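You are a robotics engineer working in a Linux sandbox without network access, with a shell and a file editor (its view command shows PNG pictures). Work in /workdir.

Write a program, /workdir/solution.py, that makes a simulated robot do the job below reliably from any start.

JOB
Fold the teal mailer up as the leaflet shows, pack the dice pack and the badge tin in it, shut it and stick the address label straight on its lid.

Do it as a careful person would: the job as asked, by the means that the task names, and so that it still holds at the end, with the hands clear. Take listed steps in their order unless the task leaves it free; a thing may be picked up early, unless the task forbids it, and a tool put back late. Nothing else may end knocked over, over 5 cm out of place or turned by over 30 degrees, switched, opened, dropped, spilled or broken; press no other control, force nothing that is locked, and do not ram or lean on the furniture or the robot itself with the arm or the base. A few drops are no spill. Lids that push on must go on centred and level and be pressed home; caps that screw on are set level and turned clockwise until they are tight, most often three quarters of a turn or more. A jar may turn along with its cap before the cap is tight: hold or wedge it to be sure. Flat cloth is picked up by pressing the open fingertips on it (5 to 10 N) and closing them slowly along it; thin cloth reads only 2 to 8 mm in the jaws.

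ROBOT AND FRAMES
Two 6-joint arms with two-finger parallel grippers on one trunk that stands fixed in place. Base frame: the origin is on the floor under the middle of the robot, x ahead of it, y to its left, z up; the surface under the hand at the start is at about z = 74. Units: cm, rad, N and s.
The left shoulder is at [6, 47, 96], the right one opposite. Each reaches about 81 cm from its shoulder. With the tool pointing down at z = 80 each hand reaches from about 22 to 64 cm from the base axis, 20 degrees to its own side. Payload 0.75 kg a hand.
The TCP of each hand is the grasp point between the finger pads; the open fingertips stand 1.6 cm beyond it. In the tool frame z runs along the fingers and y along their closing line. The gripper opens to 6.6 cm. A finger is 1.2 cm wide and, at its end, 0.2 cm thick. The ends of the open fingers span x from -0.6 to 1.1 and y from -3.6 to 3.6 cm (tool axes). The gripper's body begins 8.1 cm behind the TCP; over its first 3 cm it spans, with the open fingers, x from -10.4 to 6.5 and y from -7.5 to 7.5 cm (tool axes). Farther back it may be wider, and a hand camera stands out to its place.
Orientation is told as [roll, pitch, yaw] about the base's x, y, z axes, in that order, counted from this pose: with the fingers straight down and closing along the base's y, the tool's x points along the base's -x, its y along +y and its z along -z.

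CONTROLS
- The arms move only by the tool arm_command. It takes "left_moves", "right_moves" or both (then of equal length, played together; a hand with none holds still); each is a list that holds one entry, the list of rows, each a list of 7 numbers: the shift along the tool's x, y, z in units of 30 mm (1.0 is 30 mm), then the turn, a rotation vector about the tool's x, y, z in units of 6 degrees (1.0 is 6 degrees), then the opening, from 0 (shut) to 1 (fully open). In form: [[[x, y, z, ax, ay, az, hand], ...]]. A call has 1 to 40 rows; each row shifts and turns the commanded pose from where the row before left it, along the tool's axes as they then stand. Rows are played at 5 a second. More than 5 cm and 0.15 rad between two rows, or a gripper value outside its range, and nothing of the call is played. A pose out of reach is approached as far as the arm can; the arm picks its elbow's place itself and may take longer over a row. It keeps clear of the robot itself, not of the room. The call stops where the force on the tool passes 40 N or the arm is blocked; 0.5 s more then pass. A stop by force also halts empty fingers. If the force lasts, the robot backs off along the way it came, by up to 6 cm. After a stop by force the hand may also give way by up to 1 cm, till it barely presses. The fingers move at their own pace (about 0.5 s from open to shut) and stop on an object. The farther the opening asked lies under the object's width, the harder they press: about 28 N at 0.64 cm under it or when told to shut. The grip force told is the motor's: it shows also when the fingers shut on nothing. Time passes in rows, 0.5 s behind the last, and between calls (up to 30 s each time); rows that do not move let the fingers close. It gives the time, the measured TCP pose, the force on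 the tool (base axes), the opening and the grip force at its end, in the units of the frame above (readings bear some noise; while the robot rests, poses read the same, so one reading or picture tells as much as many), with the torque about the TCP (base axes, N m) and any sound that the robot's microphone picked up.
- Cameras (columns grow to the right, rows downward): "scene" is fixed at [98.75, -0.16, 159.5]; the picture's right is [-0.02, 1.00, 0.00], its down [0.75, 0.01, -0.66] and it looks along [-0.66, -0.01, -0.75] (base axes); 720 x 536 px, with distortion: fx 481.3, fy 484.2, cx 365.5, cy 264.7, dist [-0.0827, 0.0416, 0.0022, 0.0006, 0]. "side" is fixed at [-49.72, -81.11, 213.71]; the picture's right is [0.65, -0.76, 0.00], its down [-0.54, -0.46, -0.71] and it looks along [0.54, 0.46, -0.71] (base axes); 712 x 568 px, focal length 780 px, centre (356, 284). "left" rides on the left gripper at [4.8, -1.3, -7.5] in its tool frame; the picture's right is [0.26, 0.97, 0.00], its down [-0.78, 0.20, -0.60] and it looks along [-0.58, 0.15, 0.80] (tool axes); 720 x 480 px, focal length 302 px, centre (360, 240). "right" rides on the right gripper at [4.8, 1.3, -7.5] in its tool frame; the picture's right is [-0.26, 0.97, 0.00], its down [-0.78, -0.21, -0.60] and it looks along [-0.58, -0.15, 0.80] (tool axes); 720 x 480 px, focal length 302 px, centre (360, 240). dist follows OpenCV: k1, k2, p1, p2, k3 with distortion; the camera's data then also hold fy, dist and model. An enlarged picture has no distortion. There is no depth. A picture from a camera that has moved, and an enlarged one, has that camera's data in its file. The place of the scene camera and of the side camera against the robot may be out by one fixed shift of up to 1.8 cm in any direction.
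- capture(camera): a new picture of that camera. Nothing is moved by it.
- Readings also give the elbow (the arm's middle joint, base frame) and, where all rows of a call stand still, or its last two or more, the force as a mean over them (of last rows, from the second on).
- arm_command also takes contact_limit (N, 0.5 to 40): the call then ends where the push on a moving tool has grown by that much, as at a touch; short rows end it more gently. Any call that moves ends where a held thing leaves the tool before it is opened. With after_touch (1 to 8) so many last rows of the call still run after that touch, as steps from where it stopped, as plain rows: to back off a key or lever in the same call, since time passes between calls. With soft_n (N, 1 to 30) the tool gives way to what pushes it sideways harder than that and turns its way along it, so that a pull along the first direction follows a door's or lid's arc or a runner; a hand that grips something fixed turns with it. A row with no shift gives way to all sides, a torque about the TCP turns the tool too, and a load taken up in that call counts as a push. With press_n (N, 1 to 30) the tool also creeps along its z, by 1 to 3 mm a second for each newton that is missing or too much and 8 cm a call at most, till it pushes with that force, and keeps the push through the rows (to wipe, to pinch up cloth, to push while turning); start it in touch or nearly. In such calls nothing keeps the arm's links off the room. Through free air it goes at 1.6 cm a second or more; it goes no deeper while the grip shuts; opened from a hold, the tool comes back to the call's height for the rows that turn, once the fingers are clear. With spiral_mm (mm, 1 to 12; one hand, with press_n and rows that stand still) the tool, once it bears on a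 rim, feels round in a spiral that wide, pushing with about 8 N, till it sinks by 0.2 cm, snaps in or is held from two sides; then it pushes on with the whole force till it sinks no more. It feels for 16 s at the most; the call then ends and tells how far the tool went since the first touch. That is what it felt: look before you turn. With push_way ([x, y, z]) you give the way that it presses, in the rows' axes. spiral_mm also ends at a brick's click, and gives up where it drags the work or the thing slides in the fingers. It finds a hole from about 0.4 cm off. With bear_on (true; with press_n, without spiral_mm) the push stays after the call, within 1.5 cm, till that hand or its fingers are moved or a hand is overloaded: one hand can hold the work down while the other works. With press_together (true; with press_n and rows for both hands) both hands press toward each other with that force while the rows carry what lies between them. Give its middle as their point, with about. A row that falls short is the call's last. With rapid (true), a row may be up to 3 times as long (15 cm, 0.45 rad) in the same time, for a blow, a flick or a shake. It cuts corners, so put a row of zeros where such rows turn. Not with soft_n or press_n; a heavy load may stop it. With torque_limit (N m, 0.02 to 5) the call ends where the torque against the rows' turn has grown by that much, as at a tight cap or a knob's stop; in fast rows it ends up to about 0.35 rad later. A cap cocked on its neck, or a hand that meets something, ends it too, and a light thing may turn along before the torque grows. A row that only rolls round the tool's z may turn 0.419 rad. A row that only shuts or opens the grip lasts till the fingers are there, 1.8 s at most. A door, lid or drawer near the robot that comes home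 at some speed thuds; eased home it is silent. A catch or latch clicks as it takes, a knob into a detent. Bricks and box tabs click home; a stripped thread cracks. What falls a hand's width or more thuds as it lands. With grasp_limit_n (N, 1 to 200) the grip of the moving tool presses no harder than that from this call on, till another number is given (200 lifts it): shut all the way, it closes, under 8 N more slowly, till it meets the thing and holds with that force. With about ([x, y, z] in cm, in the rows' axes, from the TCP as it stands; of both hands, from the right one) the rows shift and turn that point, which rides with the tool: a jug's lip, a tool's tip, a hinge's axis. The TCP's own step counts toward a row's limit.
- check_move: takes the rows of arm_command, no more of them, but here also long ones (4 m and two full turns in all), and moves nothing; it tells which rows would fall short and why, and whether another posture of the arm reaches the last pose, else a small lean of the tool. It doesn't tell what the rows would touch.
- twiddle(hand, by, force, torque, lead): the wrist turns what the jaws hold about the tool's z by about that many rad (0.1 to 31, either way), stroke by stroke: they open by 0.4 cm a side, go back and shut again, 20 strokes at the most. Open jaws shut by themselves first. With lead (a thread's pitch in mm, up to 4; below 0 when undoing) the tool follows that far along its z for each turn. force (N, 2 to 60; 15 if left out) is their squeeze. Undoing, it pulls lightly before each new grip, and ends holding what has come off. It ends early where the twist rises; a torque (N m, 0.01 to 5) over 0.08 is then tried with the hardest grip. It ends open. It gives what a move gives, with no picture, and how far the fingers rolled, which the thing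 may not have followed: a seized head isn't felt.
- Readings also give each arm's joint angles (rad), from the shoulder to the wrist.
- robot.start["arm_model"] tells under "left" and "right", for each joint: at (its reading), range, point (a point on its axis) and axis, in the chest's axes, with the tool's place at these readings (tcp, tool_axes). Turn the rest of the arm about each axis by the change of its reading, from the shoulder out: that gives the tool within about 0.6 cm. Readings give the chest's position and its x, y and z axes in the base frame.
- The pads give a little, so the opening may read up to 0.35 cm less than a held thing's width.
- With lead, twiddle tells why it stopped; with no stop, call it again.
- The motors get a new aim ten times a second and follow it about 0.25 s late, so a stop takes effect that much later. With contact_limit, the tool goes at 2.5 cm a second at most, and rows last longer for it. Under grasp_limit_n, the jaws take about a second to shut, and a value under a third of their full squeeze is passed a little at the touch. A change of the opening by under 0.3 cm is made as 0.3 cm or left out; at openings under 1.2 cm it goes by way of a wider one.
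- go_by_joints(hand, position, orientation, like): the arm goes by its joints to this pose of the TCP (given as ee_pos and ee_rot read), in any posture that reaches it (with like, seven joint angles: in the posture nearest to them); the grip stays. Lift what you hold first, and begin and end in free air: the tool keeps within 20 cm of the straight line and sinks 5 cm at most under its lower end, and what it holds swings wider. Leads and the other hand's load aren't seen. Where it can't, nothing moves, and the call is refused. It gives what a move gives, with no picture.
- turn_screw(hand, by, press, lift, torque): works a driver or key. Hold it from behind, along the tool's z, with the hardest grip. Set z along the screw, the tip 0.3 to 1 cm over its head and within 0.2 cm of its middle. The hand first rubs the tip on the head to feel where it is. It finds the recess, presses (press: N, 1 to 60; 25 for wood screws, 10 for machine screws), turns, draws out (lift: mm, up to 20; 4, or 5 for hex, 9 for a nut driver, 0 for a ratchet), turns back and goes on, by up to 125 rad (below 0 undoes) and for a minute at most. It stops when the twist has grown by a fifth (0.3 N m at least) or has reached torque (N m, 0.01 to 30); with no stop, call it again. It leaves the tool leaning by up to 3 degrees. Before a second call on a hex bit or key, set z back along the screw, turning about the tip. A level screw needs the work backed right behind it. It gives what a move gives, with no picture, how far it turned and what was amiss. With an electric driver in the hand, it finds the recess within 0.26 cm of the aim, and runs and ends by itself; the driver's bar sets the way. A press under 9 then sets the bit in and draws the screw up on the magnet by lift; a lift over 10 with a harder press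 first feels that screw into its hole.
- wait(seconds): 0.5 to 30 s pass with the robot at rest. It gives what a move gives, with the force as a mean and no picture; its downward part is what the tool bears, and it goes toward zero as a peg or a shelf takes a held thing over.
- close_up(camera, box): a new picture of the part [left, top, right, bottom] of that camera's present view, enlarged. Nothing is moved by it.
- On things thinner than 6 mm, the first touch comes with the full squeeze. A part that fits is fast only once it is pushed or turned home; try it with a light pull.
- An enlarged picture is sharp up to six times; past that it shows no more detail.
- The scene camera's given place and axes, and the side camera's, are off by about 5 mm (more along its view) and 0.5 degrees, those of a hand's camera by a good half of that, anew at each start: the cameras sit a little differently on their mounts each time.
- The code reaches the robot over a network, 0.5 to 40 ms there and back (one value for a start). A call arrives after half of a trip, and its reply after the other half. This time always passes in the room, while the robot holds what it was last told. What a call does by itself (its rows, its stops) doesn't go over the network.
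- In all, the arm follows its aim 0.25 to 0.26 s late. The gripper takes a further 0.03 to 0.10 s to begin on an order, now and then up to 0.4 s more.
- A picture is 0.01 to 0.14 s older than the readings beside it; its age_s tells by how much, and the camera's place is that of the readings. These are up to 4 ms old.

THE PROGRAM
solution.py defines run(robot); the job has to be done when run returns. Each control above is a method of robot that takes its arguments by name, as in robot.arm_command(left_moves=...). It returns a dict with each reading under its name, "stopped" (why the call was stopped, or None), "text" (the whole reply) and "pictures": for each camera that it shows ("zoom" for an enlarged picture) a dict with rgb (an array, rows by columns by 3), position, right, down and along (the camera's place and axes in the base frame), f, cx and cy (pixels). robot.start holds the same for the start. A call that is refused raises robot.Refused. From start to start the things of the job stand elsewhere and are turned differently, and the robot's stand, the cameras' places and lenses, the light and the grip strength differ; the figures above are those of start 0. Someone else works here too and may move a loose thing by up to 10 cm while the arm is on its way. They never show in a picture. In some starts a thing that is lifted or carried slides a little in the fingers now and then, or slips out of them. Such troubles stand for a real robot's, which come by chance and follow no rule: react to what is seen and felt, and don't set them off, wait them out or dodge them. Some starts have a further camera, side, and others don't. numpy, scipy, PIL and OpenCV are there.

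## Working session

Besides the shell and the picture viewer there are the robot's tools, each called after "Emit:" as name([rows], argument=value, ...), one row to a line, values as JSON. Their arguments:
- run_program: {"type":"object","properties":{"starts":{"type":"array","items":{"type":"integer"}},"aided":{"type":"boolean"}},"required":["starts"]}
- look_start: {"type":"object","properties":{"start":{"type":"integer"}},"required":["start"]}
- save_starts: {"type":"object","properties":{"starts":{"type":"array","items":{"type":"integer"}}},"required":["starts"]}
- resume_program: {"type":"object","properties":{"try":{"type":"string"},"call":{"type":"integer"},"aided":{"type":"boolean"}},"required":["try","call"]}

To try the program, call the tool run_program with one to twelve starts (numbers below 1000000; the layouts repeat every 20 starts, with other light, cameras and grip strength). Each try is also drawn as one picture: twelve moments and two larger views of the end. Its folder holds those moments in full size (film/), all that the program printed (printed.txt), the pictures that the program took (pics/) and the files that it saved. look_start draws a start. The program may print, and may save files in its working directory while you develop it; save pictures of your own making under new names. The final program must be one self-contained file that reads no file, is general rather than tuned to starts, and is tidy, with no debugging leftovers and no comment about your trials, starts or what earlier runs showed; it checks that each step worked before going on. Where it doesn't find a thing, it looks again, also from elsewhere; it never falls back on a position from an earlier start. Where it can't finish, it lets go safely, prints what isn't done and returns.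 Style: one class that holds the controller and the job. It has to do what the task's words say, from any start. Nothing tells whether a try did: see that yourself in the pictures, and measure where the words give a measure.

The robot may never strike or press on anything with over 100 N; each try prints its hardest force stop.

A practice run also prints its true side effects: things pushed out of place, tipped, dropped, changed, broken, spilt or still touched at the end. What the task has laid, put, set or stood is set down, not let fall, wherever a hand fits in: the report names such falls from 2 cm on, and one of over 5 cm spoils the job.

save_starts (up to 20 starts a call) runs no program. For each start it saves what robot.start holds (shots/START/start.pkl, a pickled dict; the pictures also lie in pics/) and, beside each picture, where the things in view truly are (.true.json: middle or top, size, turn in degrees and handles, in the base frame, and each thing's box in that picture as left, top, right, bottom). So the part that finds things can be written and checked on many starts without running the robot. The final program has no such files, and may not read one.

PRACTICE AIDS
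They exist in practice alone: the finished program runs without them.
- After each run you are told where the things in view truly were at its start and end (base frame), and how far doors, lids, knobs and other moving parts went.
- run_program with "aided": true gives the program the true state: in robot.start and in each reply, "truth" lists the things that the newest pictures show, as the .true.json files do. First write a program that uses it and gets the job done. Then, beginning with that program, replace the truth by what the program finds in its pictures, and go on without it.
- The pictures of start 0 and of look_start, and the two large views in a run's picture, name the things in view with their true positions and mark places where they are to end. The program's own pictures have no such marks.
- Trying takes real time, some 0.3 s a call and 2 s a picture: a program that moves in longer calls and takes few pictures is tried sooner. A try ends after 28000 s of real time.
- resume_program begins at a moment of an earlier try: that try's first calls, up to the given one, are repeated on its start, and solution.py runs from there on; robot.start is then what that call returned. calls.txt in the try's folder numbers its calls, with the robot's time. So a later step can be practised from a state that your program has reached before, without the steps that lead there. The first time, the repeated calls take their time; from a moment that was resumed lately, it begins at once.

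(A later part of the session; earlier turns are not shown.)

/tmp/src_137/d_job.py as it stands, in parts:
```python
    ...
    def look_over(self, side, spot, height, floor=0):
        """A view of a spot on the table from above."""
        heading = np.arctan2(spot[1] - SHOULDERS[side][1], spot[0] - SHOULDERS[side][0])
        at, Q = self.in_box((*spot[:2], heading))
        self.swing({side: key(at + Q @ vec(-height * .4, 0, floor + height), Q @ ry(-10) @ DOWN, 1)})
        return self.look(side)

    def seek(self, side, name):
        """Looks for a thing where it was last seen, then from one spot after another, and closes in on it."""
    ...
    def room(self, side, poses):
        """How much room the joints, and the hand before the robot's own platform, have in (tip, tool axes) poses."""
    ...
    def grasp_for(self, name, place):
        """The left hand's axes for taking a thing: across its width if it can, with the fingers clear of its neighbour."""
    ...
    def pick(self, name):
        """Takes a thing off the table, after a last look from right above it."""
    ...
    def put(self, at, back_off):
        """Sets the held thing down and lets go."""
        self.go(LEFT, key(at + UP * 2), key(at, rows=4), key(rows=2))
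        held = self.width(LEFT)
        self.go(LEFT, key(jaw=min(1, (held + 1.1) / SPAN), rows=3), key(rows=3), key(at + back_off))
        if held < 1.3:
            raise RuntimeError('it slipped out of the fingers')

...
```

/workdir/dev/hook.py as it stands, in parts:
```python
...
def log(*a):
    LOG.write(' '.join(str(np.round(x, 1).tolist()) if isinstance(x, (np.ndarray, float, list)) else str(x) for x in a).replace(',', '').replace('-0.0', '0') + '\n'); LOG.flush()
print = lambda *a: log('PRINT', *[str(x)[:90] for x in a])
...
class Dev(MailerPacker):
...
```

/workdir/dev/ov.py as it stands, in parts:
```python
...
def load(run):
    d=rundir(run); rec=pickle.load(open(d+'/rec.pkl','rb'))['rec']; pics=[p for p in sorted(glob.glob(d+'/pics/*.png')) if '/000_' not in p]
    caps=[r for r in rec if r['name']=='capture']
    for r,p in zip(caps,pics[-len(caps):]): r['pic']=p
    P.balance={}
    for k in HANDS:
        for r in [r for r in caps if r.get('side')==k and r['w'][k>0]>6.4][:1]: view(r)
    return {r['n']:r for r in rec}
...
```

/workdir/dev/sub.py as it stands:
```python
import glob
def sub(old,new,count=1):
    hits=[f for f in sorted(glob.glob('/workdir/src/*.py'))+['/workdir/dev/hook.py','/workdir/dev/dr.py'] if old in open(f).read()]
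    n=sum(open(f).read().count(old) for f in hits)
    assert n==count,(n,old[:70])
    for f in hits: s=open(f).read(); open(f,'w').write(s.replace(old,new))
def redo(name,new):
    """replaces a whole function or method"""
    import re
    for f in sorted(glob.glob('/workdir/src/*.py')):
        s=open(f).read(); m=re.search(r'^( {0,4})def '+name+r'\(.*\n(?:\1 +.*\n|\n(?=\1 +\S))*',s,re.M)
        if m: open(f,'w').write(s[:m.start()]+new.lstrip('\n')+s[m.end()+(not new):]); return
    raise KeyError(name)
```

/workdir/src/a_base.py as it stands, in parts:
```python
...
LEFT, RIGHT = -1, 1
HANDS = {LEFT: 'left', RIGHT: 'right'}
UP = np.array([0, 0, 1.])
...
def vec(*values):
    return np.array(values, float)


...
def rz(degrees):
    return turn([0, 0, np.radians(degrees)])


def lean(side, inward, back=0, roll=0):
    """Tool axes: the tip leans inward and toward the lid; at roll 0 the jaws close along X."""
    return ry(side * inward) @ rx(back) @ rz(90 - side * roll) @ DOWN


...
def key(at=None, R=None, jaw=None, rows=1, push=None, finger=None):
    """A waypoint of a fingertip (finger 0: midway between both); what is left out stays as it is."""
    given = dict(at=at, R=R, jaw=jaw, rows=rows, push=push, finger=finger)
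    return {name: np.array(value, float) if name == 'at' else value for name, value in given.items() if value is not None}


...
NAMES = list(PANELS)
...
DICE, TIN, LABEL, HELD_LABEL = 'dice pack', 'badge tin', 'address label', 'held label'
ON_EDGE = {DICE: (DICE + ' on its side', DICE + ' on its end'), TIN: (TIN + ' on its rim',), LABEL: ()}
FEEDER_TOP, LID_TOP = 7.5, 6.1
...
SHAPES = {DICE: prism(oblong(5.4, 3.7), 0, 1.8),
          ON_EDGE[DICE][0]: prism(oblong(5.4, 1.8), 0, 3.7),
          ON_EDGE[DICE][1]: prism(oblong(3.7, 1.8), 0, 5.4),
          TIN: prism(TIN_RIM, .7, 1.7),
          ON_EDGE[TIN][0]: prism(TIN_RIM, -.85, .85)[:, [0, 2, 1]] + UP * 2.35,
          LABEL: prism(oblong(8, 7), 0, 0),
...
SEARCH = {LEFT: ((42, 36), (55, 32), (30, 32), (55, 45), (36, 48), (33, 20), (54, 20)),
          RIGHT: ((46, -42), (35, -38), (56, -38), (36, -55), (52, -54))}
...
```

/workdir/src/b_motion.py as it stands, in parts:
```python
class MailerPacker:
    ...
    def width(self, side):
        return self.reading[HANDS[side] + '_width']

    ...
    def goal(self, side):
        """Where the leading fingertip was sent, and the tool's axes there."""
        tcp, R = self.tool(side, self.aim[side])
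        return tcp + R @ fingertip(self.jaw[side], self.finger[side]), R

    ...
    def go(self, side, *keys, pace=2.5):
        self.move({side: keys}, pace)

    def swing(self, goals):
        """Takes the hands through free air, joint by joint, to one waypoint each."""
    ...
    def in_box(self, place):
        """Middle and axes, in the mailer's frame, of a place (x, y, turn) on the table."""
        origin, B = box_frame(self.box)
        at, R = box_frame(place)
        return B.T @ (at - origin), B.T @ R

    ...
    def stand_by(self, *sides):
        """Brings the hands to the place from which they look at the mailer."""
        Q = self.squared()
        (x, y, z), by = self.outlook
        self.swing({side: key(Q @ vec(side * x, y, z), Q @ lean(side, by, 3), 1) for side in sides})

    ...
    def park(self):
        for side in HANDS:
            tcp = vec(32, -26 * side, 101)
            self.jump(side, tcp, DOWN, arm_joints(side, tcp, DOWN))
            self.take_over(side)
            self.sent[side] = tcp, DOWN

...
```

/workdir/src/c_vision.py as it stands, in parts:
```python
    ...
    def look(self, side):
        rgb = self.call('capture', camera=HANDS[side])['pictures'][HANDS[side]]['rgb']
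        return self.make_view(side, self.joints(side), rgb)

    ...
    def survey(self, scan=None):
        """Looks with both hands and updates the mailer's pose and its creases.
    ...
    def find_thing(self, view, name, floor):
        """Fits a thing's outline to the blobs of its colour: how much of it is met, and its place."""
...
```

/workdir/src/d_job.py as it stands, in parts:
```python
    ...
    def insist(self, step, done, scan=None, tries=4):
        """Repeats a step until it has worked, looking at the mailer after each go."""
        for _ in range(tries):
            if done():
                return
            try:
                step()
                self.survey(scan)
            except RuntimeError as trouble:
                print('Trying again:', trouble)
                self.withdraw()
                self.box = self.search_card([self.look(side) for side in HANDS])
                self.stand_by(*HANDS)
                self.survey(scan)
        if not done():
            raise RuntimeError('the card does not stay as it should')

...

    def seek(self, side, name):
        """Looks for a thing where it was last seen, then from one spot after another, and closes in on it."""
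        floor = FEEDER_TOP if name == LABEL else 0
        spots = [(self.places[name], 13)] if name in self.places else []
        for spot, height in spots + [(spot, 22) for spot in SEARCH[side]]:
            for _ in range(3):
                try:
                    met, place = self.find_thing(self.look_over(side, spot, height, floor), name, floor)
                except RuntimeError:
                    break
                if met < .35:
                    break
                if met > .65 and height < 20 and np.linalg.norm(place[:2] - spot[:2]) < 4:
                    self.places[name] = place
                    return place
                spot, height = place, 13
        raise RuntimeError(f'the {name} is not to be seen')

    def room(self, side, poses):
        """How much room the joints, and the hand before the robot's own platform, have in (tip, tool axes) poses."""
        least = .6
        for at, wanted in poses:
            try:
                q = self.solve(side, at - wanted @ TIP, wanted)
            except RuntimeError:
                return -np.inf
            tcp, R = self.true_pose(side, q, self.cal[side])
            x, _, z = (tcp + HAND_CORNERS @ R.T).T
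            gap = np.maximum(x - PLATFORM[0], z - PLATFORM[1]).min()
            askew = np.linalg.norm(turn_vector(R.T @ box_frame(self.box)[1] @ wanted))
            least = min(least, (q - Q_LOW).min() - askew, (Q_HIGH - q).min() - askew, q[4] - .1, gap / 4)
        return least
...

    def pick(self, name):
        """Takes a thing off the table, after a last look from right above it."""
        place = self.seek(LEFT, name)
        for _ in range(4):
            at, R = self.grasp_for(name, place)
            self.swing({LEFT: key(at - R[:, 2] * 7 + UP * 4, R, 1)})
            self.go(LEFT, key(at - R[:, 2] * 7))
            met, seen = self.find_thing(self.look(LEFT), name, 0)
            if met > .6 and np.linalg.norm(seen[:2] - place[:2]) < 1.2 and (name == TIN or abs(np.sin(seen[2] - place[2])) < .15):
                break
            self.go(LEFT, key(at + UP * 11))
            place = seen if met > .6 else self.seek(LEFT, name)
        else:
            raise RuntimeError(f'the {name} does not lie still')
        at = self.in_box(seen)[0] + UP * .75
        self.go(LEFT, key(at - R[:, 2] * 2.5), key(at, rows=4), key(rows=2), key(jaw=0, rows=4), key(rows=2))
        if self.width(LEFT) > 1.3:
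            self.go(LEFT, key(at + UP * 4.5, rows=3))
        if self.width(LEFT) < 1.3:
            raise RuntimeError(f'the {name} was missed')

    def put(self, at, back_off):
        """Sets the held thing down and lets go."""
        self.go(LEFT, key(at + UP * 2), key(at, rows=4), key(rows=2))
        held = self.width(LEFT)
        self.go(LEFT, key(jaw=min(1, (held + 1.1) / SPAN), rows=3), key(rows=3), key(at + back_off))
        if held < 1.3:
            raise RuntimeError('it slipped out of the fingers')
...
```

View /workdir/v/a.png

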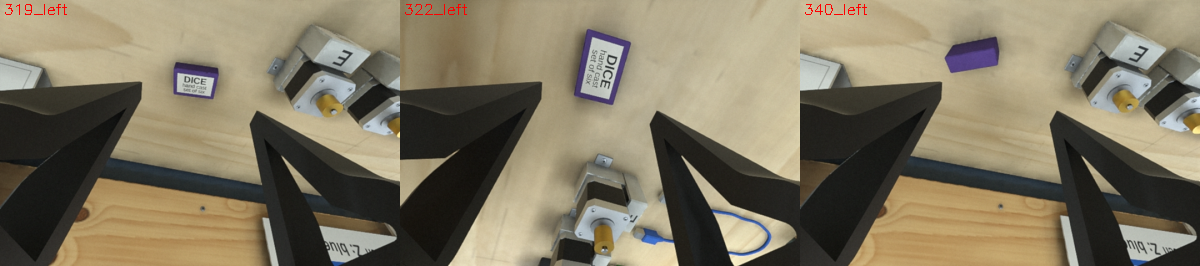

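```bash
cd /workdir && cat > /tmp/miss.py <<'EOF'
import glob,pickle,numpy as np,re
np.set_printoptions(precision=1,suppress=True,linewidth=200)
Z=[]
for d in sorted(glob.glob('/workdir/runs/*')):
    m=re.search(r'/(\d+)_start(\d+)$',d)
    if not m or int(m[1])<105: continue
    try: rec=pickle.load(open(d+'/rec.pkl','rb'))['rec']
    except Exception: continue
    for i,r in enumerate(rec):
        if r['name']=='capture' and r['where'].startswith('look<pick') and i+2<len(rec) and rec[i+1]['where'].startswith('pick') and rec[i+1]['goal'][0][2]<1:
            g=rec[i+1]; name=r['thing']; l=rec[i+2]
            if g['w'][0]>1.3 and l['w'][0]>1.3: Z.append(g['tip'][0][2]-g['goal'][0][2]); continue
            nxt=[k for k in rec[i+1:] if k.get('thing')==name and k.get('floor')==0][:2]
            a=r['T'][name]; b=nxt[-1]['T'][name]
            print(m[1],m[2],name[:4],'w %.1f'%g['w'][0],'lift w %.1f'%l['w'][0],'tip-goal',g['tip'][0]-g['goal'][0],'moved',np.array(b['centre'])-a['centre'],'%.0f'%(b['yaw']-a['yaw']))
print(len(Z),np.percentile(Z,[0,1,50,99,100]).round(2).tolist())
EOF
python3 /tmp/miss.py
```

```text
Traceback (most recent call last):
  File "/tmp/miss.py", line 16, in <module>
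    print(len(Z),np.percentile(Z,[0,1,50,99,100]).round(2).tolist())
                 ~~~~~~~~~~~~~^^^^^^^^^^^^^^^^^^^
IndexError: index -1 is out of bounds for axis 0 with size 0
```

```bash
cd /workdir && python3 - <<'EOF'
import pickle,numpy as np
rec=pickle.load(open('runs/138_start215/rec.pkl','rb'))['rec']
for r in rec[43:49]: print(r['n'],r['name'],r['where'],r.get('thing'),np.round(r['goal'][0],1),np.round(r['tip'][0],1))
EOF
sed -i "s/r\['where'\].startswith('look<pick')/'pick' in r['where'] and 'thing' in r/; s/rec\[i+1\]\['where'\].startswith('pick')/'pick' in rec[i+1]['where']/" /tmp/miss.py; python3 /tmp/miss.py 2>&1 | tail -30 | cut -c1-200
```

```text
44 arm_command swing<pick<move_aside None [-39.3   8.1  11.5] [-39.2   8.1  11.7]
45 arm_command pick<move_aside<make_room None [-39.3   8.1   7.5] [-39.2   8.3   7.8]
46 capture look<look<pick badge tin [-39.3   8.1   7.5] [-39.2   8.3   7.8]
47 arm_command pick<move_aside<make_room None [-40.3   9.3   0.7] [-40.5   9.6   0.8]
48 arm_command pick<move_aside<make_room None [-40.3   9.3   5.2] [-40.3   9.3   5.4]
49 arm_command swing<move_aside<make_room None [-43.3  -3.3   5.3] [-43.4  -3.2   5.4]
107 70 dice w 0.0 lift w 0.0 tip-goal [-0.1  0.4  0.1] moved [ 6.1 -1.   0. ] 8
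112 73 dice w 0.0 lift w 0.0 tip-goal [-0.2  0.2 -0.3] moved [ 5.5 -6.5  0. ] 2
112 77 dice w 3.6 lift w 0.0 tip-goal [0.3 0.2 0.1] moved [ 0.  -0.3  0. ] -3
117 172 badg w 0.0 lift w 0.0 tip-goal [0.  0.1 0.1] moved [5.8 0.7 0. ] 0
117 175 badg w 0.0 lift w 0.0 tip-goal [0.2 0.3 0.1] moved [6.4 4.9 0. ] -4
125 110 dice w 0.0 lift w 0.0 tip-goal [-0.1  0.3 -0.1] moved [ 4.2 -6.5  0. ] -10
131 181 badg w 0.0 lift w 0.0 tip-goal [ 0.1  0.1 -0.1] moved [-5.8  4.9  0. ] -8
135 197 dice w 0.0 lift w 0.0 tip-goal [0.  0.1 0.1] moved [-0.8  5.2  0. ] 0
135 91 badg w 0.0 lift w 0.0 tip-goal [0.2 0.2 0. ] moved [-5.9 -4.4  0. ] 6
145 [-0.45, -0.44, 0.03, 0.41, 0.45]
```

```bash
cd /workdir && python3 - <<'EOF'
import sys; sys.path.insert(0,'dev')
from sub import *
redo('seek','''    def seek(self, side, name):
        """Looks for a thing where it was last seen, then from one spot after another, and closes in on it."""
        floor = FEEDER_TOP if name == LABEL else 0
        spots = [(self.places[name], 13)] if name in self.places else []
        for spot, height in spots + [(spot, 22) for spot in SEARCH[side]]:
            for _ in range(4):
                try:
                    view = self.look_over(side, spot, height, floor)
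                except RuntimeError:
                    break
                fits = {stance: self.find_thing(view, stance, floor) for stance in (name, *ON_EDGE[name])}
                stance = max(fits, key=lambda stance: fits[stance][0] + .1 * (stance == name))
                met, place = fits[stance]
                if met < .35:
                    break
                if met > .65 and height < 20 and np.linalg.norm(place[:2] - spot[:2]) < 4:
                    if stance == name:
                        self.places[name] = place
                        return place
                    self.lay_flat(stance, place)
                spot, height = place, 13
        raise RuntimeError(f'the {name} is not to be seen')

    def lay_flat(self, stance, place):
        """Eases a thing that has come to stand on its edge over onto its face, toward the free part of the table."""
        at, Q = self.in_box(place)
        way = Q[:, 1] * np.sign(Q[:, 1] @ (self.in_box((*SEARCH[LEFT][0], 0))[0] - at) + 1e-6)
        top = at + UP * (SHAPES[stance][:, 2].max() - .9)
        self.go(LEFT, key(top - way * 2.4 + UP * 4, jaw=0), key(top - way * 2.4, rows=4), key(top + way * 1.5, rows=14),
                key(top + way * 1.5 + UP * 8))
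''')
redo('pick','''    def pick(self, name):
        """Takes a thing off the table, once it has been seen in its place from right above and between the open fingers."""
        def unmoved():
            return np.linalg.norm(seen[:2] - place[:2]) < 1.2 and (name == TIN or abs(np.sin(seen[2] - place[2])) < .15)

        place = self.seek(LEFT, name)
        for _ in range(5):
            at, R = self.grasp_for(name, place)
            self.swing({LEFT: key(at - R[:, 2] * 7 + UP * 4, R, 1)})
            self.go(LEFT, key(at - R[:, 2] * 7))
            met, seen = self.find_thing(self.look(LEFT), name, 0)
            if met > .6 and unmoved():
                place, at = seen, self.in_box(seen)[0] + UP * .75
                self.go(LEFT, key(at - R[:, 2] * 2.5), key(at, rows=4), key(rows=2))
                met, seen = self.find_thing(self.look(LEFT), name, 0)
                if met > .4 and unmoved():
                    break
            self.go(LEFT, key(at + UP * 11))
            place = seen if met > .6 else self.seek(LEFT, name)
        else:
            raise RuntimeError(f'the {name} does not lie still')
        self.go(LEFT, key(jaw=0, rows=4), key(rows=2))
        if self.width(LEFT) > 1.3:
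            self.go(LEFT, key(at + UP * 4.5, rows=3))
        if self.width(LEFT) < 1.3:
            raise RuntimeError(f'the {name} was missed')
''')
sub("raise RuntimeError('the card does not stay as it should')","raise RuntimeError('repeating the step did not help')")
EOF
python3 - <<'EOF'
import pickle,base64
cal,bal=pickle.load(open('/tmp/cal219.pkl','rb'))
open('/workdir/dev/x219.py','w').write(f'''
_init=Dev.__init__
def _i(s,robot):
    _init(s,robot); s.cal,s.balance=pickle.loads(base64.b64decode({base64.b64encode(pickle.dumps((cal,bal))).decode()!r}))
    s.locked={{n for n in NAMES if n.split()[0] in ('left','right') and 'wing' not in n}}; s.folds.update(dict.fromkeys(list(s.locked)+['front','back'],90))
    s.box=vec(37.3,2.2,np.radians(-91)); s.places={{TIN:vec(37.4,-.7,0),DICE:vec(56.4,47.4,1.7)}}; s.sightings=[1,2]; s.gauge=vec(-.6,.3,0)
    s.park(); s.stand_by(*HANDS); s.survey()
Dev.__init__=_i
''')
EOF
X=x219 dev/mk 11 11
```

```text
(no output)
```

Emit:
resume_program(try="137_start219", call=286, aided=true)

```text
start 219: the program ran to its end; ended at 1473 s after 325 calls; force stops 0; side effects: none; picture: runs/139_start219/film.png
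truly, at the start (base frame, cm): teal mailer middle [26.3, 1.6, 74.1], turned -94.0 degrees; dice pack middle [56.9, 47.5, 74.9], turned 98.0 degrees; teal mailer inside top [26.7, 1.6, 74.3], turned -94.0 degrees; badge tin middle [32.8, 37.9, 74.8], turned -72.0 degrees; address label middle [34.3, -36.1, 81.5], turned -107.0 degrees; teal mailer right outer wall middle [25.6, -10.6, 74.1], turned to -0.0 degrees (shut 90.0, open 0.0); teal mailer right back ear middle [33.8, -10.2, 74.1], turned to 0.0 degrees (shut 90.0, open 0.0); teal mailer right wall top middle [25.4, -13.9, 74.1], turned to 0.0 degrees (shut 90.0, open 0.0); teal mailer right inner wall middle [25.2, -17.1, 74.1], turned to 0.0 degrees (shut 90.0, open 0.0); teal mailer back wall middle [34.7, 1.1, 74.1], turned to -0.0 degrees (shut 90.0, open 0.0); teal mailer right front ear middle [17.4, -9.2, 74.1], turned to -0.0 degrees (shut 90.0, open 0.0); teal mailer left inner wall middle [27.5, 20.4, 74.1], turned to 0.0 degrees (shut 90.0, open 0.0); teal mailer left wall top middle [27.3, 17.2, 74.1], turned to 0.0 degrees (shut 90.0, open 0.0); teal mailer left back ear middle [35.2, 12.5, 74.1], turned to 0.0 degrees (shut 90.0, open 0.0); teal mailer right lid wing middle [42.3, -9.7, 74.1], turned to 0.0 degrees (shut 90.0, open 0.0); teal mailer front wall middle [18.0, 2.1, 74.1], turned to -0.0 degrees (shut 90.0, open 0.0)
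truly, at the end (base frame, cm): teal mailer middle [37.8, 2.0, 74.1], turned -91.0 degrees; dice pack middle [37.6, 5.5, 75.2], turned -1.0 degrees; teal mailer inside top [38.2, 2.0, 74.3], turned -91.0 degrees; badge tin middle [37.9, -0.9, 75.1], turned 168.0 degrees; address label middle [34.3, -36.1, 81.5], turned -107.0 degrees; teal mailer left lid wing middle [43.3, 12.3, 85.3], turned to 2.5 degrees (shut 90.0, open 0.0); teal mailer right lid wing middle [43.0, -8.5, 85.3], turned to 0.2 degrees (shut 90.0, open 0.0); teal mailer left wall top middle [37.9, 11.0, 80.0], turned to 93.2 degrees (shut 90.0, open 0.0); label feeder middle [38.9, -37.5, 77.7], turned -107.0 degrees; teal mailer tuck flap middle [43.2, 1.9, 93.1], turned to 0.1 degrees (shut 90.0, open 0.0); teal mailer left front ear middle [34.9, 11.1, 77.0], turned to 89.5 degrees (shut 90.0, open 0.0); teal mailer left outer wall middle [38.0, 11.3, 77.1], turned to 89.5 degrees (shut 90.0, open 0.0); teal mailer left inner wall middle [37.9, 10.6, 77.1], turned to 86.1 degrees (shut 90.0, open 0.0); teal mailer right wall top middle [37.6, -7.0, 80.0], turned to 93.0 degrees (shut 90.0, open 0.0); teal mailer left back ear middle [41.0, 11.0, 77.0], turned to 89.5 degrees (shut 90.0, open 0.0); teal mailer right outer wall middle [37.6, -7.4, 77.1], turned to 89.5 degrees (shut 90.0, open 0.0)
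truly, parts that move: teal mailer right outer wall turns from 90 (shut) to 0 (open) degrees: -0 at the start, -3.2 to 90.5 on the way, 89.5 at the end; teal mailer right back ear turns from 90 (shut) to 0 (open) degrees: 0 at the start, -76.9 to 145.3 on the way, 89.5 at the end; teal mailer right wall top turns from 90 (shut) to 0 (open) degrees: 0 at the start, -0.7 to 98.7 on the way, 93 at the end; teal mailer right inner wall turns from 90 (shut) to 0 (open) degrees: 0 at the start, 0 to 109.5 on the way, 86.3 at the end; teal mailer back wall turns from 90 (shut) to 0 (open) degrees: -0 at the start, -0.1 to 162.2 on the way, 89.4 at the end; teal mailer right front ear turns from 90 (shut) to 0 (open) degrees: -0 at the start, -63 to 165.2 on the way, 89.5 at the end; teal mailer left inner wall turns from 90 (shut) to 0 (open) degrees: 0 at the start, 0 to 110.6 on the way, 86.1 at the end; teal mailer left wall top turns from 90 (shut) to 0 (open) degrees: 0 at the start, -0.3 to 94.8 on the way, 93.2 at the end
```

```bash
cd /workdir && cut -c1-110 runs/139_start219/log.txt; cat > dev/xstand.py <<'EOF'

def _room(s):
    for name in (DICE, TIN):
        place = s.seek(LEFT, name)
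        at, Q = s.in_box(place); at = at + UP * .9
        opts = [(Q if name == DICE else np.eye(3)) @ rz(a) for a in ((90, 270) if name == DICE else range(0, 360, 30))]
        def rm(c):
            A, sg = c
            return s.room(LEFT, [(at + UP * z, A @ lean(LEFT, 0, sg * b, 180)) for b, z in ((45, 0), (45, 5), (20, 5), (0, 5), (-20, 5), (-45, 5), (-45, 2))])
        A, sg = max(((A, sg) for A in opts for sg in (1, -1)), key=rm); log('room', rm((A, sg)))
        R = A @ lean(LEFT, 0, sg * 45, 180)
        s.swing({LEFT: key(at + UP * 9, R, 1)}); s.go(LEFT, key(at + UP * 3), key(at, rows=4), key(jaw=0, rows=4), key(rows=3), key(at + UP * 5))
        h = 2.7 if name == DICE else 2.35
        s.go(LEFT, key(R=A @ lean(LEFT, 0, 0, 180)), key(R=A @ lean(LEFT, 0, -sg * 45, 180)), key(at + UP * (h - .9), rows=8), key(rows=3), key(jaw=1, rows=6), key(at + UP * 12, rows=8))
        s.look(LEFT); log('STOOD', name, vec(*s.T[name]['centre']))
        s.pick(name); log('PICKED', s.width(LEFT))
        s.put(s.goal(LEFT)[0] - UP * 4.45, UP * 10); s.look(LEFT); log('END', name, vec(*s.T[name]['centre']))
        s.stand_by(LEFT)
Dev.make_room = _room
EOF
X=xstand dev/mk 0 1
```

```text
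5 _i [0 0 -0.1] 447 97 11 | fw 89/0 bw 90/0 lfe 90/90 lbe 90/90 low 90/90 lwt 90/93 liw 90/86 rfe 90/90 rbe 90
== 11 packing @5 t=774 cpu=1
7   pack met 0.46 [0.1 -0.6 -0.5]
7   side met 0.93 [53.9 44.6 117.5]
7   end met 0.46 [52.8 44.9 116.9]
10   pack met 0.49 [0.0 -0.5 -0.6]
10   side met 0.94 [51.2 43.2 118.6]
10   end met 0.47 [50.1 43.5 118.3]
13   pack met 0.45 [0.2 -0.7 -0.6]
13   side met 0.94 [48.6 41.7 124.7]
13   end met 0.47 [47.5 41.9 123.6]
16   pack met 0.40 [0.3 -0.8 0.3]
16   side met 0.96 [46.3 39.9 133.1]
16   end met 0.50 [45.3 40.1 132.7]
19   pack met 0.42 [0.8 -1.0 1.2]
19   side met 0.85 [44.4 37.8 142.2]
19   end met 0.50 [43.7 38.1 122.1]
21   pack met 0.39 [0.6 -0.9 0.2]
21   side met 0.92 [44.4 37.8 140.7]
21   end met 0.53 [43.6 38.1 124.3]
24   pack met 0.31 [0.5 -0.3 22.3]
24   side met 0.97 [42.7 35.8 148.0]
24   end met 0.73 [42.1 36.1 146.7]
27   pack met 0.39 [0.7 0.4 -0.4]
27   side met 0.97 [41.7 33.6 162.2]
27   end met 0.87 [41.0 33.9 162.4]
30   pack met 0.00 
30   side met 0.00 
30   end met 0.00 
32   pack met 0.31 [1.0 -0.2 25.0]
32   side met 0.86 [42.9 36.0 160.4]
32   end met 0.57 [41.8 36.2 157.5]
34   pack met 0.30 [0.6 -0.3 23.5]
34   side met 0.96 [42.7 35.9 158.7]
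34   end met 0.80 [41.9 36.1 158.4]
37   pack met 0.30 [0.6 1.2 89.8]
37   side met 0.86 [42.0 33.6 167.4]
37   end met 0.65 [41.3 33.8 166.9]
40   pack met 0.36 [0.7 -0.2 24.1]
40   side met 0.95 [42.9 36.2 159.2]
40   end met 0.65 [42.2 36.3 153.0]
43   pack met 0.00 
43   side met 0.00 
43   end met 0.00 
45   pack met 0.30 [0.3 1.1 74.6]
45   side met 0.38 [38.9 35.0 149.7]
45   end met 0.33 [38.4 35.4 149.9]
47   pack met 0.41 [1.3 -0.8 0.1]
47   side met 0.89 [42.4 33.8 166.6]
47   end met 0.55 [41.6 33.7 154.0]
49   pack met 0.44 [0.5 0.6 -1.2]
49   side met 0.94 [42.1 33.8 164.9]
49   end met 0.90 [41.4 34.0 165.4]
52   pack met 0.37 [0.6 -0.2 24.7]
52   side met 0.94 [43.0 36.2 155.8]
52   end met 0.63 [42.3 36.4 147.6]
55   pack met 0.44 [0 -1.2 -0.8]
55   side met 0.94 [42.3 33.8 164.8]
55   end met 0.79 [41.6 34.0 164.3]
58   pack met 0.00 
58   side met 0.00 
58   end met 0.00 
PRINT Trying again: the dice pack is not to be seen
68   pack met 0.00 
72 look_inside [0.0 -0.1 0] 311 97 11 | fw 89/90 bw 89/89
74   pack met 0.00 
74   side met 0.00 
74   end met 0.00 
76   pack met 0.31 [0.8 -0.3 25.5]
76   side met 0.91 [43.3 36.2 159.4]
76   end met 0.79 [42.6 36.4 158.7]
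78   pack met 0.31 [0.6 -0.2 22.8]
78   side met 0.95 [43.2 36.3 159.4]
78   end met 0.77 [42.4 36.5 158.4]
81   pack met 0.29 [-0.2 -2.2 -89.9]
81   side met 0.87 [42.4 33.9 167.8]
81   end met 0.66 [41.7 34.1 168.2]
84   pack met 0.35 [0.6 -0.1 25.0]
84   side met 0.95 [43.3 36.3 160.2]
84   end met 0.67 [42.5 36.4 155.2]
87   pack met 0.00 
87   side met 0.00 
87   end met 0.00 
89   pack met 0.39 [0.9 0.7 -1.5]
89   side met 0.82 [42.8 33.9 166.0]
89   end met 0.73 [41.4 34.1 167.4]
91   pack met 0.43 [0.2 -1.1 0.9]
91   side met 0.96 [42.7 33.9 165.9]
91   end met 0.89 [42.0 34.1 165.8]
94   pack met 0.36 [0.6 -0.2 24.0]
94   side met 0.95 [43.5 36.4 158.7]
94   end met 0.64 [42.7 36.6 151.9]
97   pack met 0.45 [0.0 -1.3 0]
97   side met 0.96 [42.8 33.9 165.7]
97   end met 0.81 [42.1 34.2 165.2]
100   pack met 0.00 
100   side met 0.00 
100   end met 0.00 
102   pack met 0.00 
102   side met 0.00 
102   end met 0.00 
104   pack met 0.30 [0.3 -1.1 89.3]
104   side met 0.86 [43.7 36.1 161.4]
104   end met 0.43 [42.8 35.9 134.1]
106   pack met 0.31 [0.6 -0.3 23.0]
106   side met 0.96 [43.6 36.0 159.4]
106   end met 0.77 [42.9 36.2 158.2]
109   pack met 0.30 [0.5 1.2 -89.6]
109   side met 0.87 [42.9 33.6 168.5]
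109   end met 0.68 [42.1 33.8 168.6]
112   pack met 0.36 [0.6 -0.2 24.4]
112   side met 0.95 [43.7 35.9 160.1]
112   end met 0.67 [42.9 36.0 155.1]
115   pack met 0.00 
115   side met 0.00 
115   end met 0.00 
PRINT Trying again: the dice pack is not to be seen
125   pack met 0.00 
129 look_inside [-0.1 -0.1 0] 308 97 10 |
131   pack met 0.00 
131   side met 0.00 
131   end met 0.00 
133   pack met 0.43 [0.2 -1.3 0.2]
133   side met 0.91 [43.1 33.3 165.5]
133   end met 0.85 [42.4 33.6 165.1]
135   pack met 0.44 [0.1 -1.2 1.0]
135   side met 0.96 [43.0 33.3 165.9]
135   end met 0.90 [42.3 33.5 166.6]
138   pack met 0.36 [0.6 -0.1 24.3]
138   side met 0.94 [43.8 35.7 157.1]
138   end met 0.63 [43.1 35.9 150.0]
141   pack met 0.44 [-0.1 -1.2 -0.6]
141   side met 0.94 [43.1 33.3 165.0]
141   end met 0.78 [42.4 33.6 164.5]
144   pack met 0.00 
144   side met 0.39 [43.9 35.5 159.7]
144   end met 0.46 [44.3 35.2 163.7]
146   pack met 0.31 [0.6 -0.4 24.0]
146   side met 0.96 [43.9 35.6 159.4]
146   end met 0.76 [43.2 35.8 158.4]
149   pack met 0.30 [0.6 1.1 -89.8]
149   side met 0.89 [43.3 33.2 167.0]
149   end met 0.70 [42.6 33.4 166.7]
152   pack met 0.35 [0.6 -0.1 25.2]
152   side met 0.95 [44.1 35.4 159.4]
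152   end met 0.67 [43.4 35.6 154.6]
155   pack met 0.37 [1.4 0.7 -1.0]
155   side met 0.84 [43.6 32.9 165.3]
155   end met 0.74 [42.6 33.1 165.8]
157   pack met 0.44 [0.2 -1.1 1.2]
157   side met 0.97 [43.5 32.9 164.9]
157   end met 0.90 [42.8 33.1 164.9]
160   pack met 0.36 [0.6 -0.2 24.5]
160   side met 0.94 [44.2 35.1 156.2]
160   end met 0.63 [43.5 35.3 149.2]
163   pack met 0.45 [0 -1.3 0.2]
163   side met 0.95 [43.4 32.7 163.8]
163   end met 0.80 [42.7 33.0 163.2]
166   pack met 0.00 
166   side met 0.00 
166   end met 0.00 
168   pack met 0.00 
168   side met 0.00 
168   end met 0.00 
170   pack met 0.38 [1.2 -0.4 0.3]
170   side met 0.86 [44.4 35.1 160.5]
170   end met 0.47 [43.5 35.0 133.2]
172   pack met 0.30 [0.6 -0.3 23.8]
172   side met 0.96 [44.3 35.0 158.4]
172   end met 0.78 [43.6 35.2 157.7]
175   pack met 0.37 [0.7 -0.3 24.5]
175   side met 0.95 [45.2 37.3 158.2]
175   end met 0.62 [44.5 37.4 149.6]
178   pack met 0.44 [0.1 -1.2 -0.4]
178   side met 0.94 [44.4 34.9 167.2]
178   end met 0.77 [43.7 35.1 166.9]
181   pack met 0.00 
181   side met 0.00 
181   end met 0.00 
PRINT Trying again: the dice pack is not to be seen
190   pack met 0.00 
194 look_inside [0.1 0 0.1] 307 97 10 |
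196   pack met 0.00 
196   side met 0.00 
196   end met 0.00 
198   pack met 0.29 [0.1 -1.8 89.9]
198   side met 0.89 [45.2 37.3 164.2]
198   end met 0.80 [44.5 37.4 163.3]
200   pack met 0.45 [0.7 0.7 0]
200   side met 0.96 [45.2 37.3 163.5]
200   end met 0.81 [44.4 37.4 163.5]
203   pack met 0.29 [-0.2 -2.2 -89.7]
203   side met 0.89 [44.5 34.9 170.1]
203   end met 0.69 [43.7 35.1 170.0]
206   pack met 0.35 [0.7 -0.1 24.6]
206   side met 0.95 [45.2 37.3 162.7]
206   end met 0.68 [44.4 37.4 158.0]
209   pack met 0.28 [2.0 -2.4 89.8]
209   side met 0.48 [44.6 34.9 168.6]
209   end met 0.56 [45.0 34.8 169.1]
211   pack met 0.45 [0.4 0.6 -1.7]
211   side met 0.95 [44.6 35.0 168.4]
211   end met 0.89 [43.9 35.1 168.1]
214   pack met 0.35 [0.8 -0.2 24.2]
214   side met 0.96 [45.4 37.4 162.5]
214   end met 0.67 [44.7 37.5 157.3]
217   pack met 0.41 [0.6 0.4 -0.8]
217   side met 0.96 [44.9 35.0 167.8]
217   end met 0.81 [44.2 35.2 167.2]
220   pack met 0.29 [1.0 -0.3 23.2]
220   side met 0.83 [45.8 37.4 165.6]
220   end met 0.55 [44.1 37.5 165.7]
222   pack met 0.30 [0.6 -0.3 22.8]
222   side met 0.96 [45.5 37.3 164.1]
222   end met 0.79 [44.8 37.5 163.8]
225   pack met 0.30 [0.6 1.1 89.9]
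225   side met 0.85 [45.1 34.8 170.9]
225   end met 0.65 [44.3 35.0 171.2]
228   pack met 0.32 [0.6 -0.1 24.2]
228   side met 0.95 [45.4 37.3 166.9]
228   end met 0.71 [44.7 37.4 164.5]
231   pack met 0.00 
231   side met 0.00 
231   end met 0.22 [45.5 34.2 56.3]
233   pack met 0.00 
233   side met 0.00 
233   end met 0.00 
235   pack met 0.35 [1.0 0 25.5]
235   side met 0.87 [45.1 34.7 170.1]
235   end met 0.54 [44.3 34.6 159.5]
237   pack met 0.44 [0.5 0.6 -1.0]
237   side met 0.96 [44.9 34.7 168.2]
237   end met 0.90 [44.2 34.9 168.7]
240   pack met 0.35 [0.6 -0.2 24.5]
240   side met 0.94 [45.5 37.0 161.2]
240   end met 0.66 [44.7 37.1 155.2]
243   pack met 0.44 [0.0 -1.3 -0.3]
243   side met 0.92 [44.8 34.4 167.3]
243   end met 0.74 [44.1 34.6 167.1]
246   pack met 0.00 
246   side met 0.21 [46.3 34.4 50.2]
246   end met 0.24 [45.9 35.6 156.4]
PRINT Trying again: the dice pack is not to be seen
255   pack met 0.00 
259 look_inside [0.0 0 0.0] 313 97 12 |
261   pack met 0.00 
261   side met 0.00 
261   end met 0.00 
263   pack met 0.29 [0.1 -1.8 -89.6]
263   side met 0.91 [45.8 36.5 161.9]
263   end met 0.80 [45.0 36.7 161.0]
265   pack met 0.31 [0.5 -0.3 23.1]
265   side met 0.95 [45.6 36.5 161.6]
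265   end met 0.79 [44.8 36.7 161.3]
268   pack met 0.30 [0.5 1.2 89.8]
268   side met 0.88 [45.0 34.2 169.5]
268   end met 0.70 [44.3 34.4 169.3]
271   pack met 0.36 [0.6 -0.1 23.7]
271   side met 0.95 [45.7 36.5 161.6]
271   end met 0.67 [45.0 36.7 156.4]
274   pack met 0.42 [1.8 1.1 -89.6]
274   side met 0.59 [45.2 34.3 167.3]
274   end met 0.69 [45.6 34.2 167.7]
276   pack met 0.44 [0.5 0.6 -1.5]
276   side met 0.95 [45.2 34.4 167.4]
276   end met 0.89 [44.5 34.5 167.3]
279   pack met 0.37 [0.6 -0.2 24.9]
279   side met 0.93 [45.9 36.7 158.6]
279   end met 0.64 [45.2 36.9 151.2]
282   pack met 0.41 [0.5 0.4 -1.7]
282   side met 0.91 [45.3 34.3 166.9]
282   end met 0.73 [44.5 34.6 166.9]
285   pack met 0.28 [0.6 -1.7 -85.8]
285   side met 0.82 [46.2 36.7 163.4]
285   end met 0.54 [44.7 36.8 161.3]
287   pack met 0.31 [0.8 -0.3 23.5]
287   side met 0.96 [46.1 36.6 161.8]
287   end met 0.79 [45.4 36.8 161.3]
290   pack met 0.29 [-0.1 -2.2 -89.9]
290   side met 0.90 [45.4 34.2 167.9]
290   end met 0.70 [44.6 34.5 167.8]
293   pack met 0.36 [0.7 -0.1 24.3]
293   side met 0.95 [46.2 36.8 161.7]
293   end met 0.67 [45.4 36.9 156.1]
296   pack met 0.00 
296   side met 0.26 [45.8 32.8 69.3]
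296   end met 0.31 [44.9 35.1 160.6]
298   pack met 0.00 
298   side met 0.00 
298   end met 0.00 
300   pack met 0.88 [0.5 -0.2 0.6]
300   side met 0.40 [44.4 33.9 144.9]
300   end met 0.00 
302   pack met 0.96 [0.2 -0.2 -0.3]
302   side met 0.41 [43.2 33.6 70.3]
302   end met 0.54 [43.7 34.7 73.9]
305   pack met 0.99 [0.1 -0.3 -0.5]
307   pack met 1.00 [0.1 -0.3 -0.5]
315   pack met 0.94 [-0.1 -0.2 -0.5]
319 look_inside [0.1 -0.1 0.1] 308 97 24 |
PRINT The mailer is folded packed shut and labelled.
END 325 t 1473.4
```

Emit:
run_program(starts=[6,13], aided=true)

```text
start 6: the program ran to its end; ended at 118 s after 77 calls; force stops 0; side effects: none; picture: runs/140_start6/film.png
truly, at the start (base frame, cm): teal mailer middle [32.2, -1.2, 74.1], turned -113.0 degrees; dice pack middle [42.4, 33.5, 74.9], turned 9.0 degrees; teal mailer inside top [32.5, -1.3, 74.3], turned -113.0 degrees; badge tin middle [57.3, 32.7, 74.8], turned -35.0 degrees; address label middle [37.5, -49.5, 81.5], turned -79.0 degrees; teal mailer right back ear middle [35.2, -14.9, 74.1], turned to 0.0 degrees (shut 90.0, open 0.0); teal mailer right outer wall middle [27.3, -12.5, 74.1], turned to -0.0 degrees (shut 90.0, open 0.0); teal mailer back wall middle [39.8, -4.5, 74.1], turned to -0.0 degrees (shut 90.0, open 0.0); teal mailer right wall top middle [26.0, -15.5, 74.1], turned to 0.0 degrees (shut 90.0, open 0.0); teal mailer right lid wing middle [43.3, -17.3, 74.1], turned to 0.0 degrees (shut 90.0, open 0.0); teal mailer right inner wall middle [24.7, -18.4, 74.1], turned to 0.0 degrees (shut 90.0, open 0.0); teal mailer lid middle [47.3, -7.7, 74.1], turned to -0.0 degrees (shut 90.0, open 0.0); teal mailer right front ear middle [20.1, -8.3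, 74.1], turned to -0.0 degrees (shut 90.0, open 0.0); teal mailer front wall middle [24.5, 2.1, 74.1], turned to 0.0 degrees (shut 90.0, open 0.0); teal mailer left front ear middle [29.1, 12.5, 74.1], turned to -0.0 degrees (shut 90.0, open 0.0); teal mailer left outer wall middle [37.0, 10.1, 74.1], turned to -0.0 degrees (shut 90.0, open 0.0)
truly, at the end (base frame, cm): teal mailer middle [32.2, -1.2, 74.1], turned -113.0 degrees; dice pack middle [42.4, 33.5, 76.7], turned 9.0 degrees; teal mailer inside top [32.5, -1.3, 74.3], turned -113.0 degrees; badge tin middle [57.5, 32.6, 74.8], turned -35.0 degrees; address label middle [37.5, -49.5, 81.5], turned -79.0 degrees; teal mailer right inner wall middle [24.7, -18.4, 74.1], turned to 0.0 degrees (shut 90.0, open 0.0); teal mailer right back ear middle [35.2, -14.9, 74.1], turned to 0.0 degrees (shut 90.0, open 0.0); teal mailer left inner wall middle [39.6, 16.1, 74.1], turned to 0.0 degrees (shut 90.0, open 0.0); teal mailer right wall top middle [26.0, -15.5, 74.1], turned to 0.0 degrees (shut 90.0, open 0.0); teal mailer left front ear middle [29.1, 12.5, 74.1], turned to -0.0 degrees (shut 90.0, open 0.0); teal mailer left wall top middle [38.4, 13.1, 74.1], turned to 0.0 degrees (shut 90.0, open 0.0); teal mailer right lid wing middle [43.3, -17.3, 74.1], turned to 0.0 degrees (shut 90.0, open 0.0); teal mailer right outer wall middle [27.3, -12.5, 74.1], turned to -0.0 degrees (shut 90.0, open 0.0); teal mailer left outer wall middle [37.0, 10.1, 74.1], turned to -0.0 degrees (shut 90.0, open 0.0); label feeder middle [42.2, -48.6, 77.7], turned -79.0 degrees; teal mailer right front ear middle [20.1, -8.3, 74.1], turned to -0.0 degrees (shut 90.0, open 0.0)
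truly, parts that move: teal mailer right back ear turns from 90 (shut) to 0 (open) degrees: 0 at the start, 0 to 0 on the way, 0 at the end; teal mailer right outer wall turns from 90 (shut) to 0 (open) degrees: -0 at the start, -0 to -0 on the way, -0 at the end; teal mailer back wall turns from 90 (shut) to 0 (open) degrees: -0 at the start, -0 to -0 on the way, -0 at the end; teal mailer right wall top turns from 90 (shut) to 0 (open) degrees: 0 at the start, 0 to 0 on the way, 0 at the end; teal mailer right lid wing turns from 90 (shut) to 0 (open) degrees: 0 at the start, 0 to 0 on the way, 0 at the end; teal mailer right inner wall turns from 90 (shut) to 0 (open) degrees: 0 at the start, 0 to 0 on the way, 0 at the end; teal mailer lid turns from 90 (shut) to 0 (open) degrees: -0 at the start, -0 to -0 on the way, -0 at the end; teal mailer right front ear turns from 90 (shut) to 0 (open) degrees: -0 at the start, -0 to -0 on the way, -0 at the end

start 13: the program ran to its end; ended at 131 s after 59 calls; force stops 0; side effects: badge tin was let fall 4 cm into its place; picture: runs/140_start13/film.png
truly, at the start (base frame, cm): teal mailer middle [29.9, 2.8, 74.1], turned -116.0 degrees; dice pack middle [37.8, 39.6, 74.9], turned 93.0 degrees; teal mailer inside top [30.2, 2.7, 74.3], turned -116.0 degrees; badge tin middle [64.3, 34.7, 74.8], turned 91.0 degrees; address label middle [43.0, -32.9, 81.5], turned -124.0 degrees; teal mailer left front ear middle [27.5, 16.6, 74.1], turned to -0.0 degrees (shut 90.0, open 0.0); teal mailer left outer wall middle [35.3, 13.9, 74.1], turned to -0.0 degrees (shut 90.0, open 0.0); teal mailer left wall top middle [36.7, 16.8, 74.1], turned to 0.0 degrees (shut 90.0, open 0.0); teal mailer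 left inner wall middle [38.1, 19.7, 74.1], turned to 0.0 degrees (shut 90.0, open 0.0); teal mailer right outer wall middle [24.5, -8.2, 74.1], turned to -0.0 degrees (shut 90.0, open 0.0); teal mailer right back ear middle [32.3, -11.0, 74.1], turned to 0.0 degrees (shut 90.0, open 0.0); teal mailer right wall top middle [23.1, -11.2, 74.1], turned to 0.0 degrees (shut 90.0, open 0.0); teal mailer right inner wall middle [21.6, -14.1, 74.1], turned to 0.0 degrees (shut 90.0, open 0.0); teal mailer front wall middle [22.4, 6.5, 74.1], turned to 0.0 degrees (shut 90.0, open 0.0); teal mailer left back ear middle [42.3, 9.4, 74.1], turned to 0.0 degrees (shut 90.0, open 0.0); teal mailer right front ear middle [17.5, -3.8, 74.1], turned to -0.0 degrees (shut 90.0, open 0.0)
truly, at the end (base frame, cm): teal mailer middle [29.9, 2.8, 74.1], turned -116.0 degrees; dice pack middle [37.9, 36.1, 74.9], turned 93.0 degrees; teal mailer inside top [30.2, 2.7, 74.3], turned -116.0 degrees; badge tin middle [64.1, 35.0, 74.8], turned 94.0 degrees; address label middle [43.0, -32.9, 81.5], turned -124.0 degrees; teal mailer left inner wall middle [38.1, 19.7, 74.1], turned to 0.0 degrees (shut 90.0, open 0.0); teal mailer left wall top middle [36.7, 16.8, 74.1], turned to 0.0 degrees (shut 90.0, open 0.0); teal mailer left front ear middle [27.5, 16.6, 74.1], turned to -0.0 degrees (shut 90.0, open 0.0); teal mailer left outer wall middle [35.3, 13.9, 74.1], turned to -0.0 degrees (shut 90.0, open 0.0); label feeder middle [47.0, -35.6, 77.7], turned -124.0 degrees; teal mailer right lid wing middle [40.3, -13.8, 74.1], turned to 0.0 degrees (shut 90.0, open 0.0); teal mailer right back ear middle [32.3, -11.0, 74.1], turned to 0.0 degrees (shut 90.0, open 0.0); teal mailer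 right inner wall middle [21.6, -14.1, 74.1], turned to 0.0 degrees (shut 90.0, open 0.0); teal mailer right wall top middle [23.1, -11.2, 74.1], turned to 0.0 degrees (shut 90.0, open 0.0); teal mailer left back ear middle [42.3, 9.4, 74.1], turned to 0.0 degrees (shut 90.0, open 0.0); teal mailer right outer wall middle [24.5, -8.2, 74.1], turned to -0.0 degrees (shut 90.0, open 0.0)
truly, parts that move: teal mailer left front ear turns from 90 (shut) to 0 (open) degrees: -0 at the start, -0 to -0 on the way, -0 at the end; teal mailer left outer wall turns from 90 (shut) to 0 (open) degrees: -0 at the start, -0 to -0 on the way, -0 at the end; teal mailer left wall top turns from 90 (shut) to 0 (open) degrees: 0 at the start, 0 to 0 on the way, 0 at the end; teal mailer left inner wall turns from 90 (shut) to 0 (open) degrees: 0 at the start, 0 to 0 on the way, 0 at the end; teal mailer right outer wall turns from 90 (shut) to 0 (open) degrees: -0 at the start, -0 to -0 on the way, -0 at the end; teal mailer right back ear turns from 90 (shut) to 0 (open) degrees: 0 at the start, 0 to 0 on the way, 0 at the end; teal mailer right wall top turns from 90 (shut) to 0 (open) degrees: 0 at the start, 0 to 0 on the way, 0 at the end; teal mailer right inner wall turns from 90 (shut) to 0 (open) degrees: 0 at the start, 0 to 0 on the way, 0 at the end
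```

```bash
cd /workdir && for d in runs/140_*; do echo $d; cut -c1-90 $d/log.txt | sed 's/ met / /' | tr -s ' ' | paste -sd'|' ; done
```

```text
runs/140_start13
== 0 finding the mailer @0 t=0 cpu=0|19 cal agree 0.93 edges [130 160 180 171 109 107 101 96 176 141] box [29.8 2.8 -116.9] gau|22 calibrate [-0.2 -0.1 0.1] 415 95 2 ||== 1 making room @22 t=40 cpu=10|24 pack 0.92 [0.4 0.0 -1.1]|24 side 0.59 [37.2 39.6 91.6]|24 end 0.56 [37.3 40.1 91.4]|26 pack 0.92 [0.2 -0.2 -0.8]|26 side 0.61 [37.1 39.3 90.4]|26 end 0.49 [36.4 40.0 91.1]|room 0.4|STOOD dice pack [37.8 39.7 76.7]|33 pack 0.28 [1.4 1.2 87.8]|33 side 0.80 [39.0 39.3 0]|33 end 0.88 [38.1 39.4 0.6]|36 pack 0.94 [0.2 -0.2 -0.4]|36 side 0.54 [37.5 36.0 84.5]|36 end 0.47 [36.7 36.4 93.1]|39 pack 0.99 [0.3 -0.2 -0.7]|41 pack 0.99 [0.3 -0.2 -0.9]|PICKED 3.6|END dice pack [37.9 36.1 74.9]|49 tin 0.76 [0.5 -0.3 0.0]|49 rim 0.46 [64.2 34.6 31.9]|51 tin 0.90 [0.3 -0.3 0.0]|51 rim 0.69 [63.8 34.5 85.3]|room -inf|PRINT Not done: making room (the left hand cannot reach [-44. 17.3 7.5]).|END 59 t 130.9
runs/140_start6
== 0 finding the mailer @0 t=0 cpu=0|19 cal agree 0.89 edges [127 163 209 190 76 124 96 153 176 139] box [32.3 -1.2 -112.8] gau|22 calibrate [0.1 0.1 -0.2] 420 95 2 ||== 1 making room @22 t=40 cpu=10|24 pack 0.89 [-0.2 0.1 0.2]|24 side 0.45 [42.3 33.7 17.1]|24 end 0.44 [41.2 34.0 21.9]|26 pack 0.92 [-0.4 0.2 0.3]|26 side 0.39 [41.3 33.8 26.8]|26 end 0.47 [40.5 34.0 27.6]|room 0.2|STOOD dice pack [42.4 33.5 76.7]|33 pack 0.43 [0.4 0 -9.9]|33 side 0.45 [43.2 34.1 99.5]|33 end 0.58 [42.3 33.7 87.1]|35 pack 0.43 [0.4 0.0 -9.7]|35 side 0.46 [43.2 34.1 99.5]|35 end 0.58 [42.3 33.7 87.5]|37 pack 0.42 [0.4 0 -9.9]|37 side 0.46 [43.2 34.0 99.5]|37 end 0.58 [42.3 33.7 85.0]|39 pack 0.43 [0.3 0 -9.4]|39 side 0.46 [43.2 34.1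 99.1]|39 end 0.57 [42.3 33.7 85.8]|41 pack 0.42 [0.0 -0.1 -17.3]|41 side 0.50 [43.0 34.1 99.9]|41 end 0.59 [42.2 33.6 114.6]|43 pack 0.43 [0.4 -0.1 -9.2]|43 side 0.46 [43.2 34.0 99.0]|43 end 0.58 [42.3 33.6 84.5]|45 pack 0.43 [0.4 -0.1 -10.2]|45 side 0.45 [43.1 34.0 99.5]|45 end 0.58 [42.3 33.6 87.7]|47 pack 0.43 [0.5 -0.1 -9.6]|47 side 0.46 [43.2 33.9 99.5]|47 end 0.58 [42.3 33.6 89.1]|49 pack 0.00 |49 side 0.00 |49 end 0.00 |51 pack 0.52 [1.8 -0.4 -22.5]|51 side 0.35 [42.1 33.6 195.4]|51 end 0.46 [41.5 33.6 215.8]|53 pack 0.45 [0 0 -7.7]|53 side 0.46 [43.0 34.1 99.4]|53 end 0.61 [42.2 33.6 98.9]|55 pack 0.43 [0.6 -0.1 -9.3]|55 side 0.45 [43.3 34.0 99.4]|55 end 0.59 [42.4 33.6 88.6]|57 pack 0.45 [0.3 0 -9.6]|57 side 0.46 [43.2 34.0 99.0]|57 end 0.58 [42.2 33.6 87.1]|59 pack 0.00 |59 side 0.00 |59 end 0.00 |61 pack 0.00 |61 side 0.00 |61 end 0.00 |63 pack 0.50 [0.9 0.5 4.1]|63 side 0.43 [43.4 34.7 96.6]|63 end 0.52 [42.1 33.6 101.0]|65 pack 0.42 [0.2 -0.1 -9.7]|65 side 0.47 [43.1 34.0 100.0]|65 end 0.60 [42.2 33.5 104.0]|67 pack 0.44 [0.4 0.0 -10.3]|67 side 0.46 [43.1 34.1 99.9]|67 end 0.58 [42.2 33.7 86.2]|69 pack 0.43 [0.6 -0.1 -10.2]|69 side 0.46 [43.3 33.9 99.4]|69 end 0.58 [42.4 33.6 86.1]|71 pack 0.00 |71 side 0.00 |71 end 0.00 |PRINT Not done: making room (the dice pack is not to be seen).|END 77 t 118.2
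```

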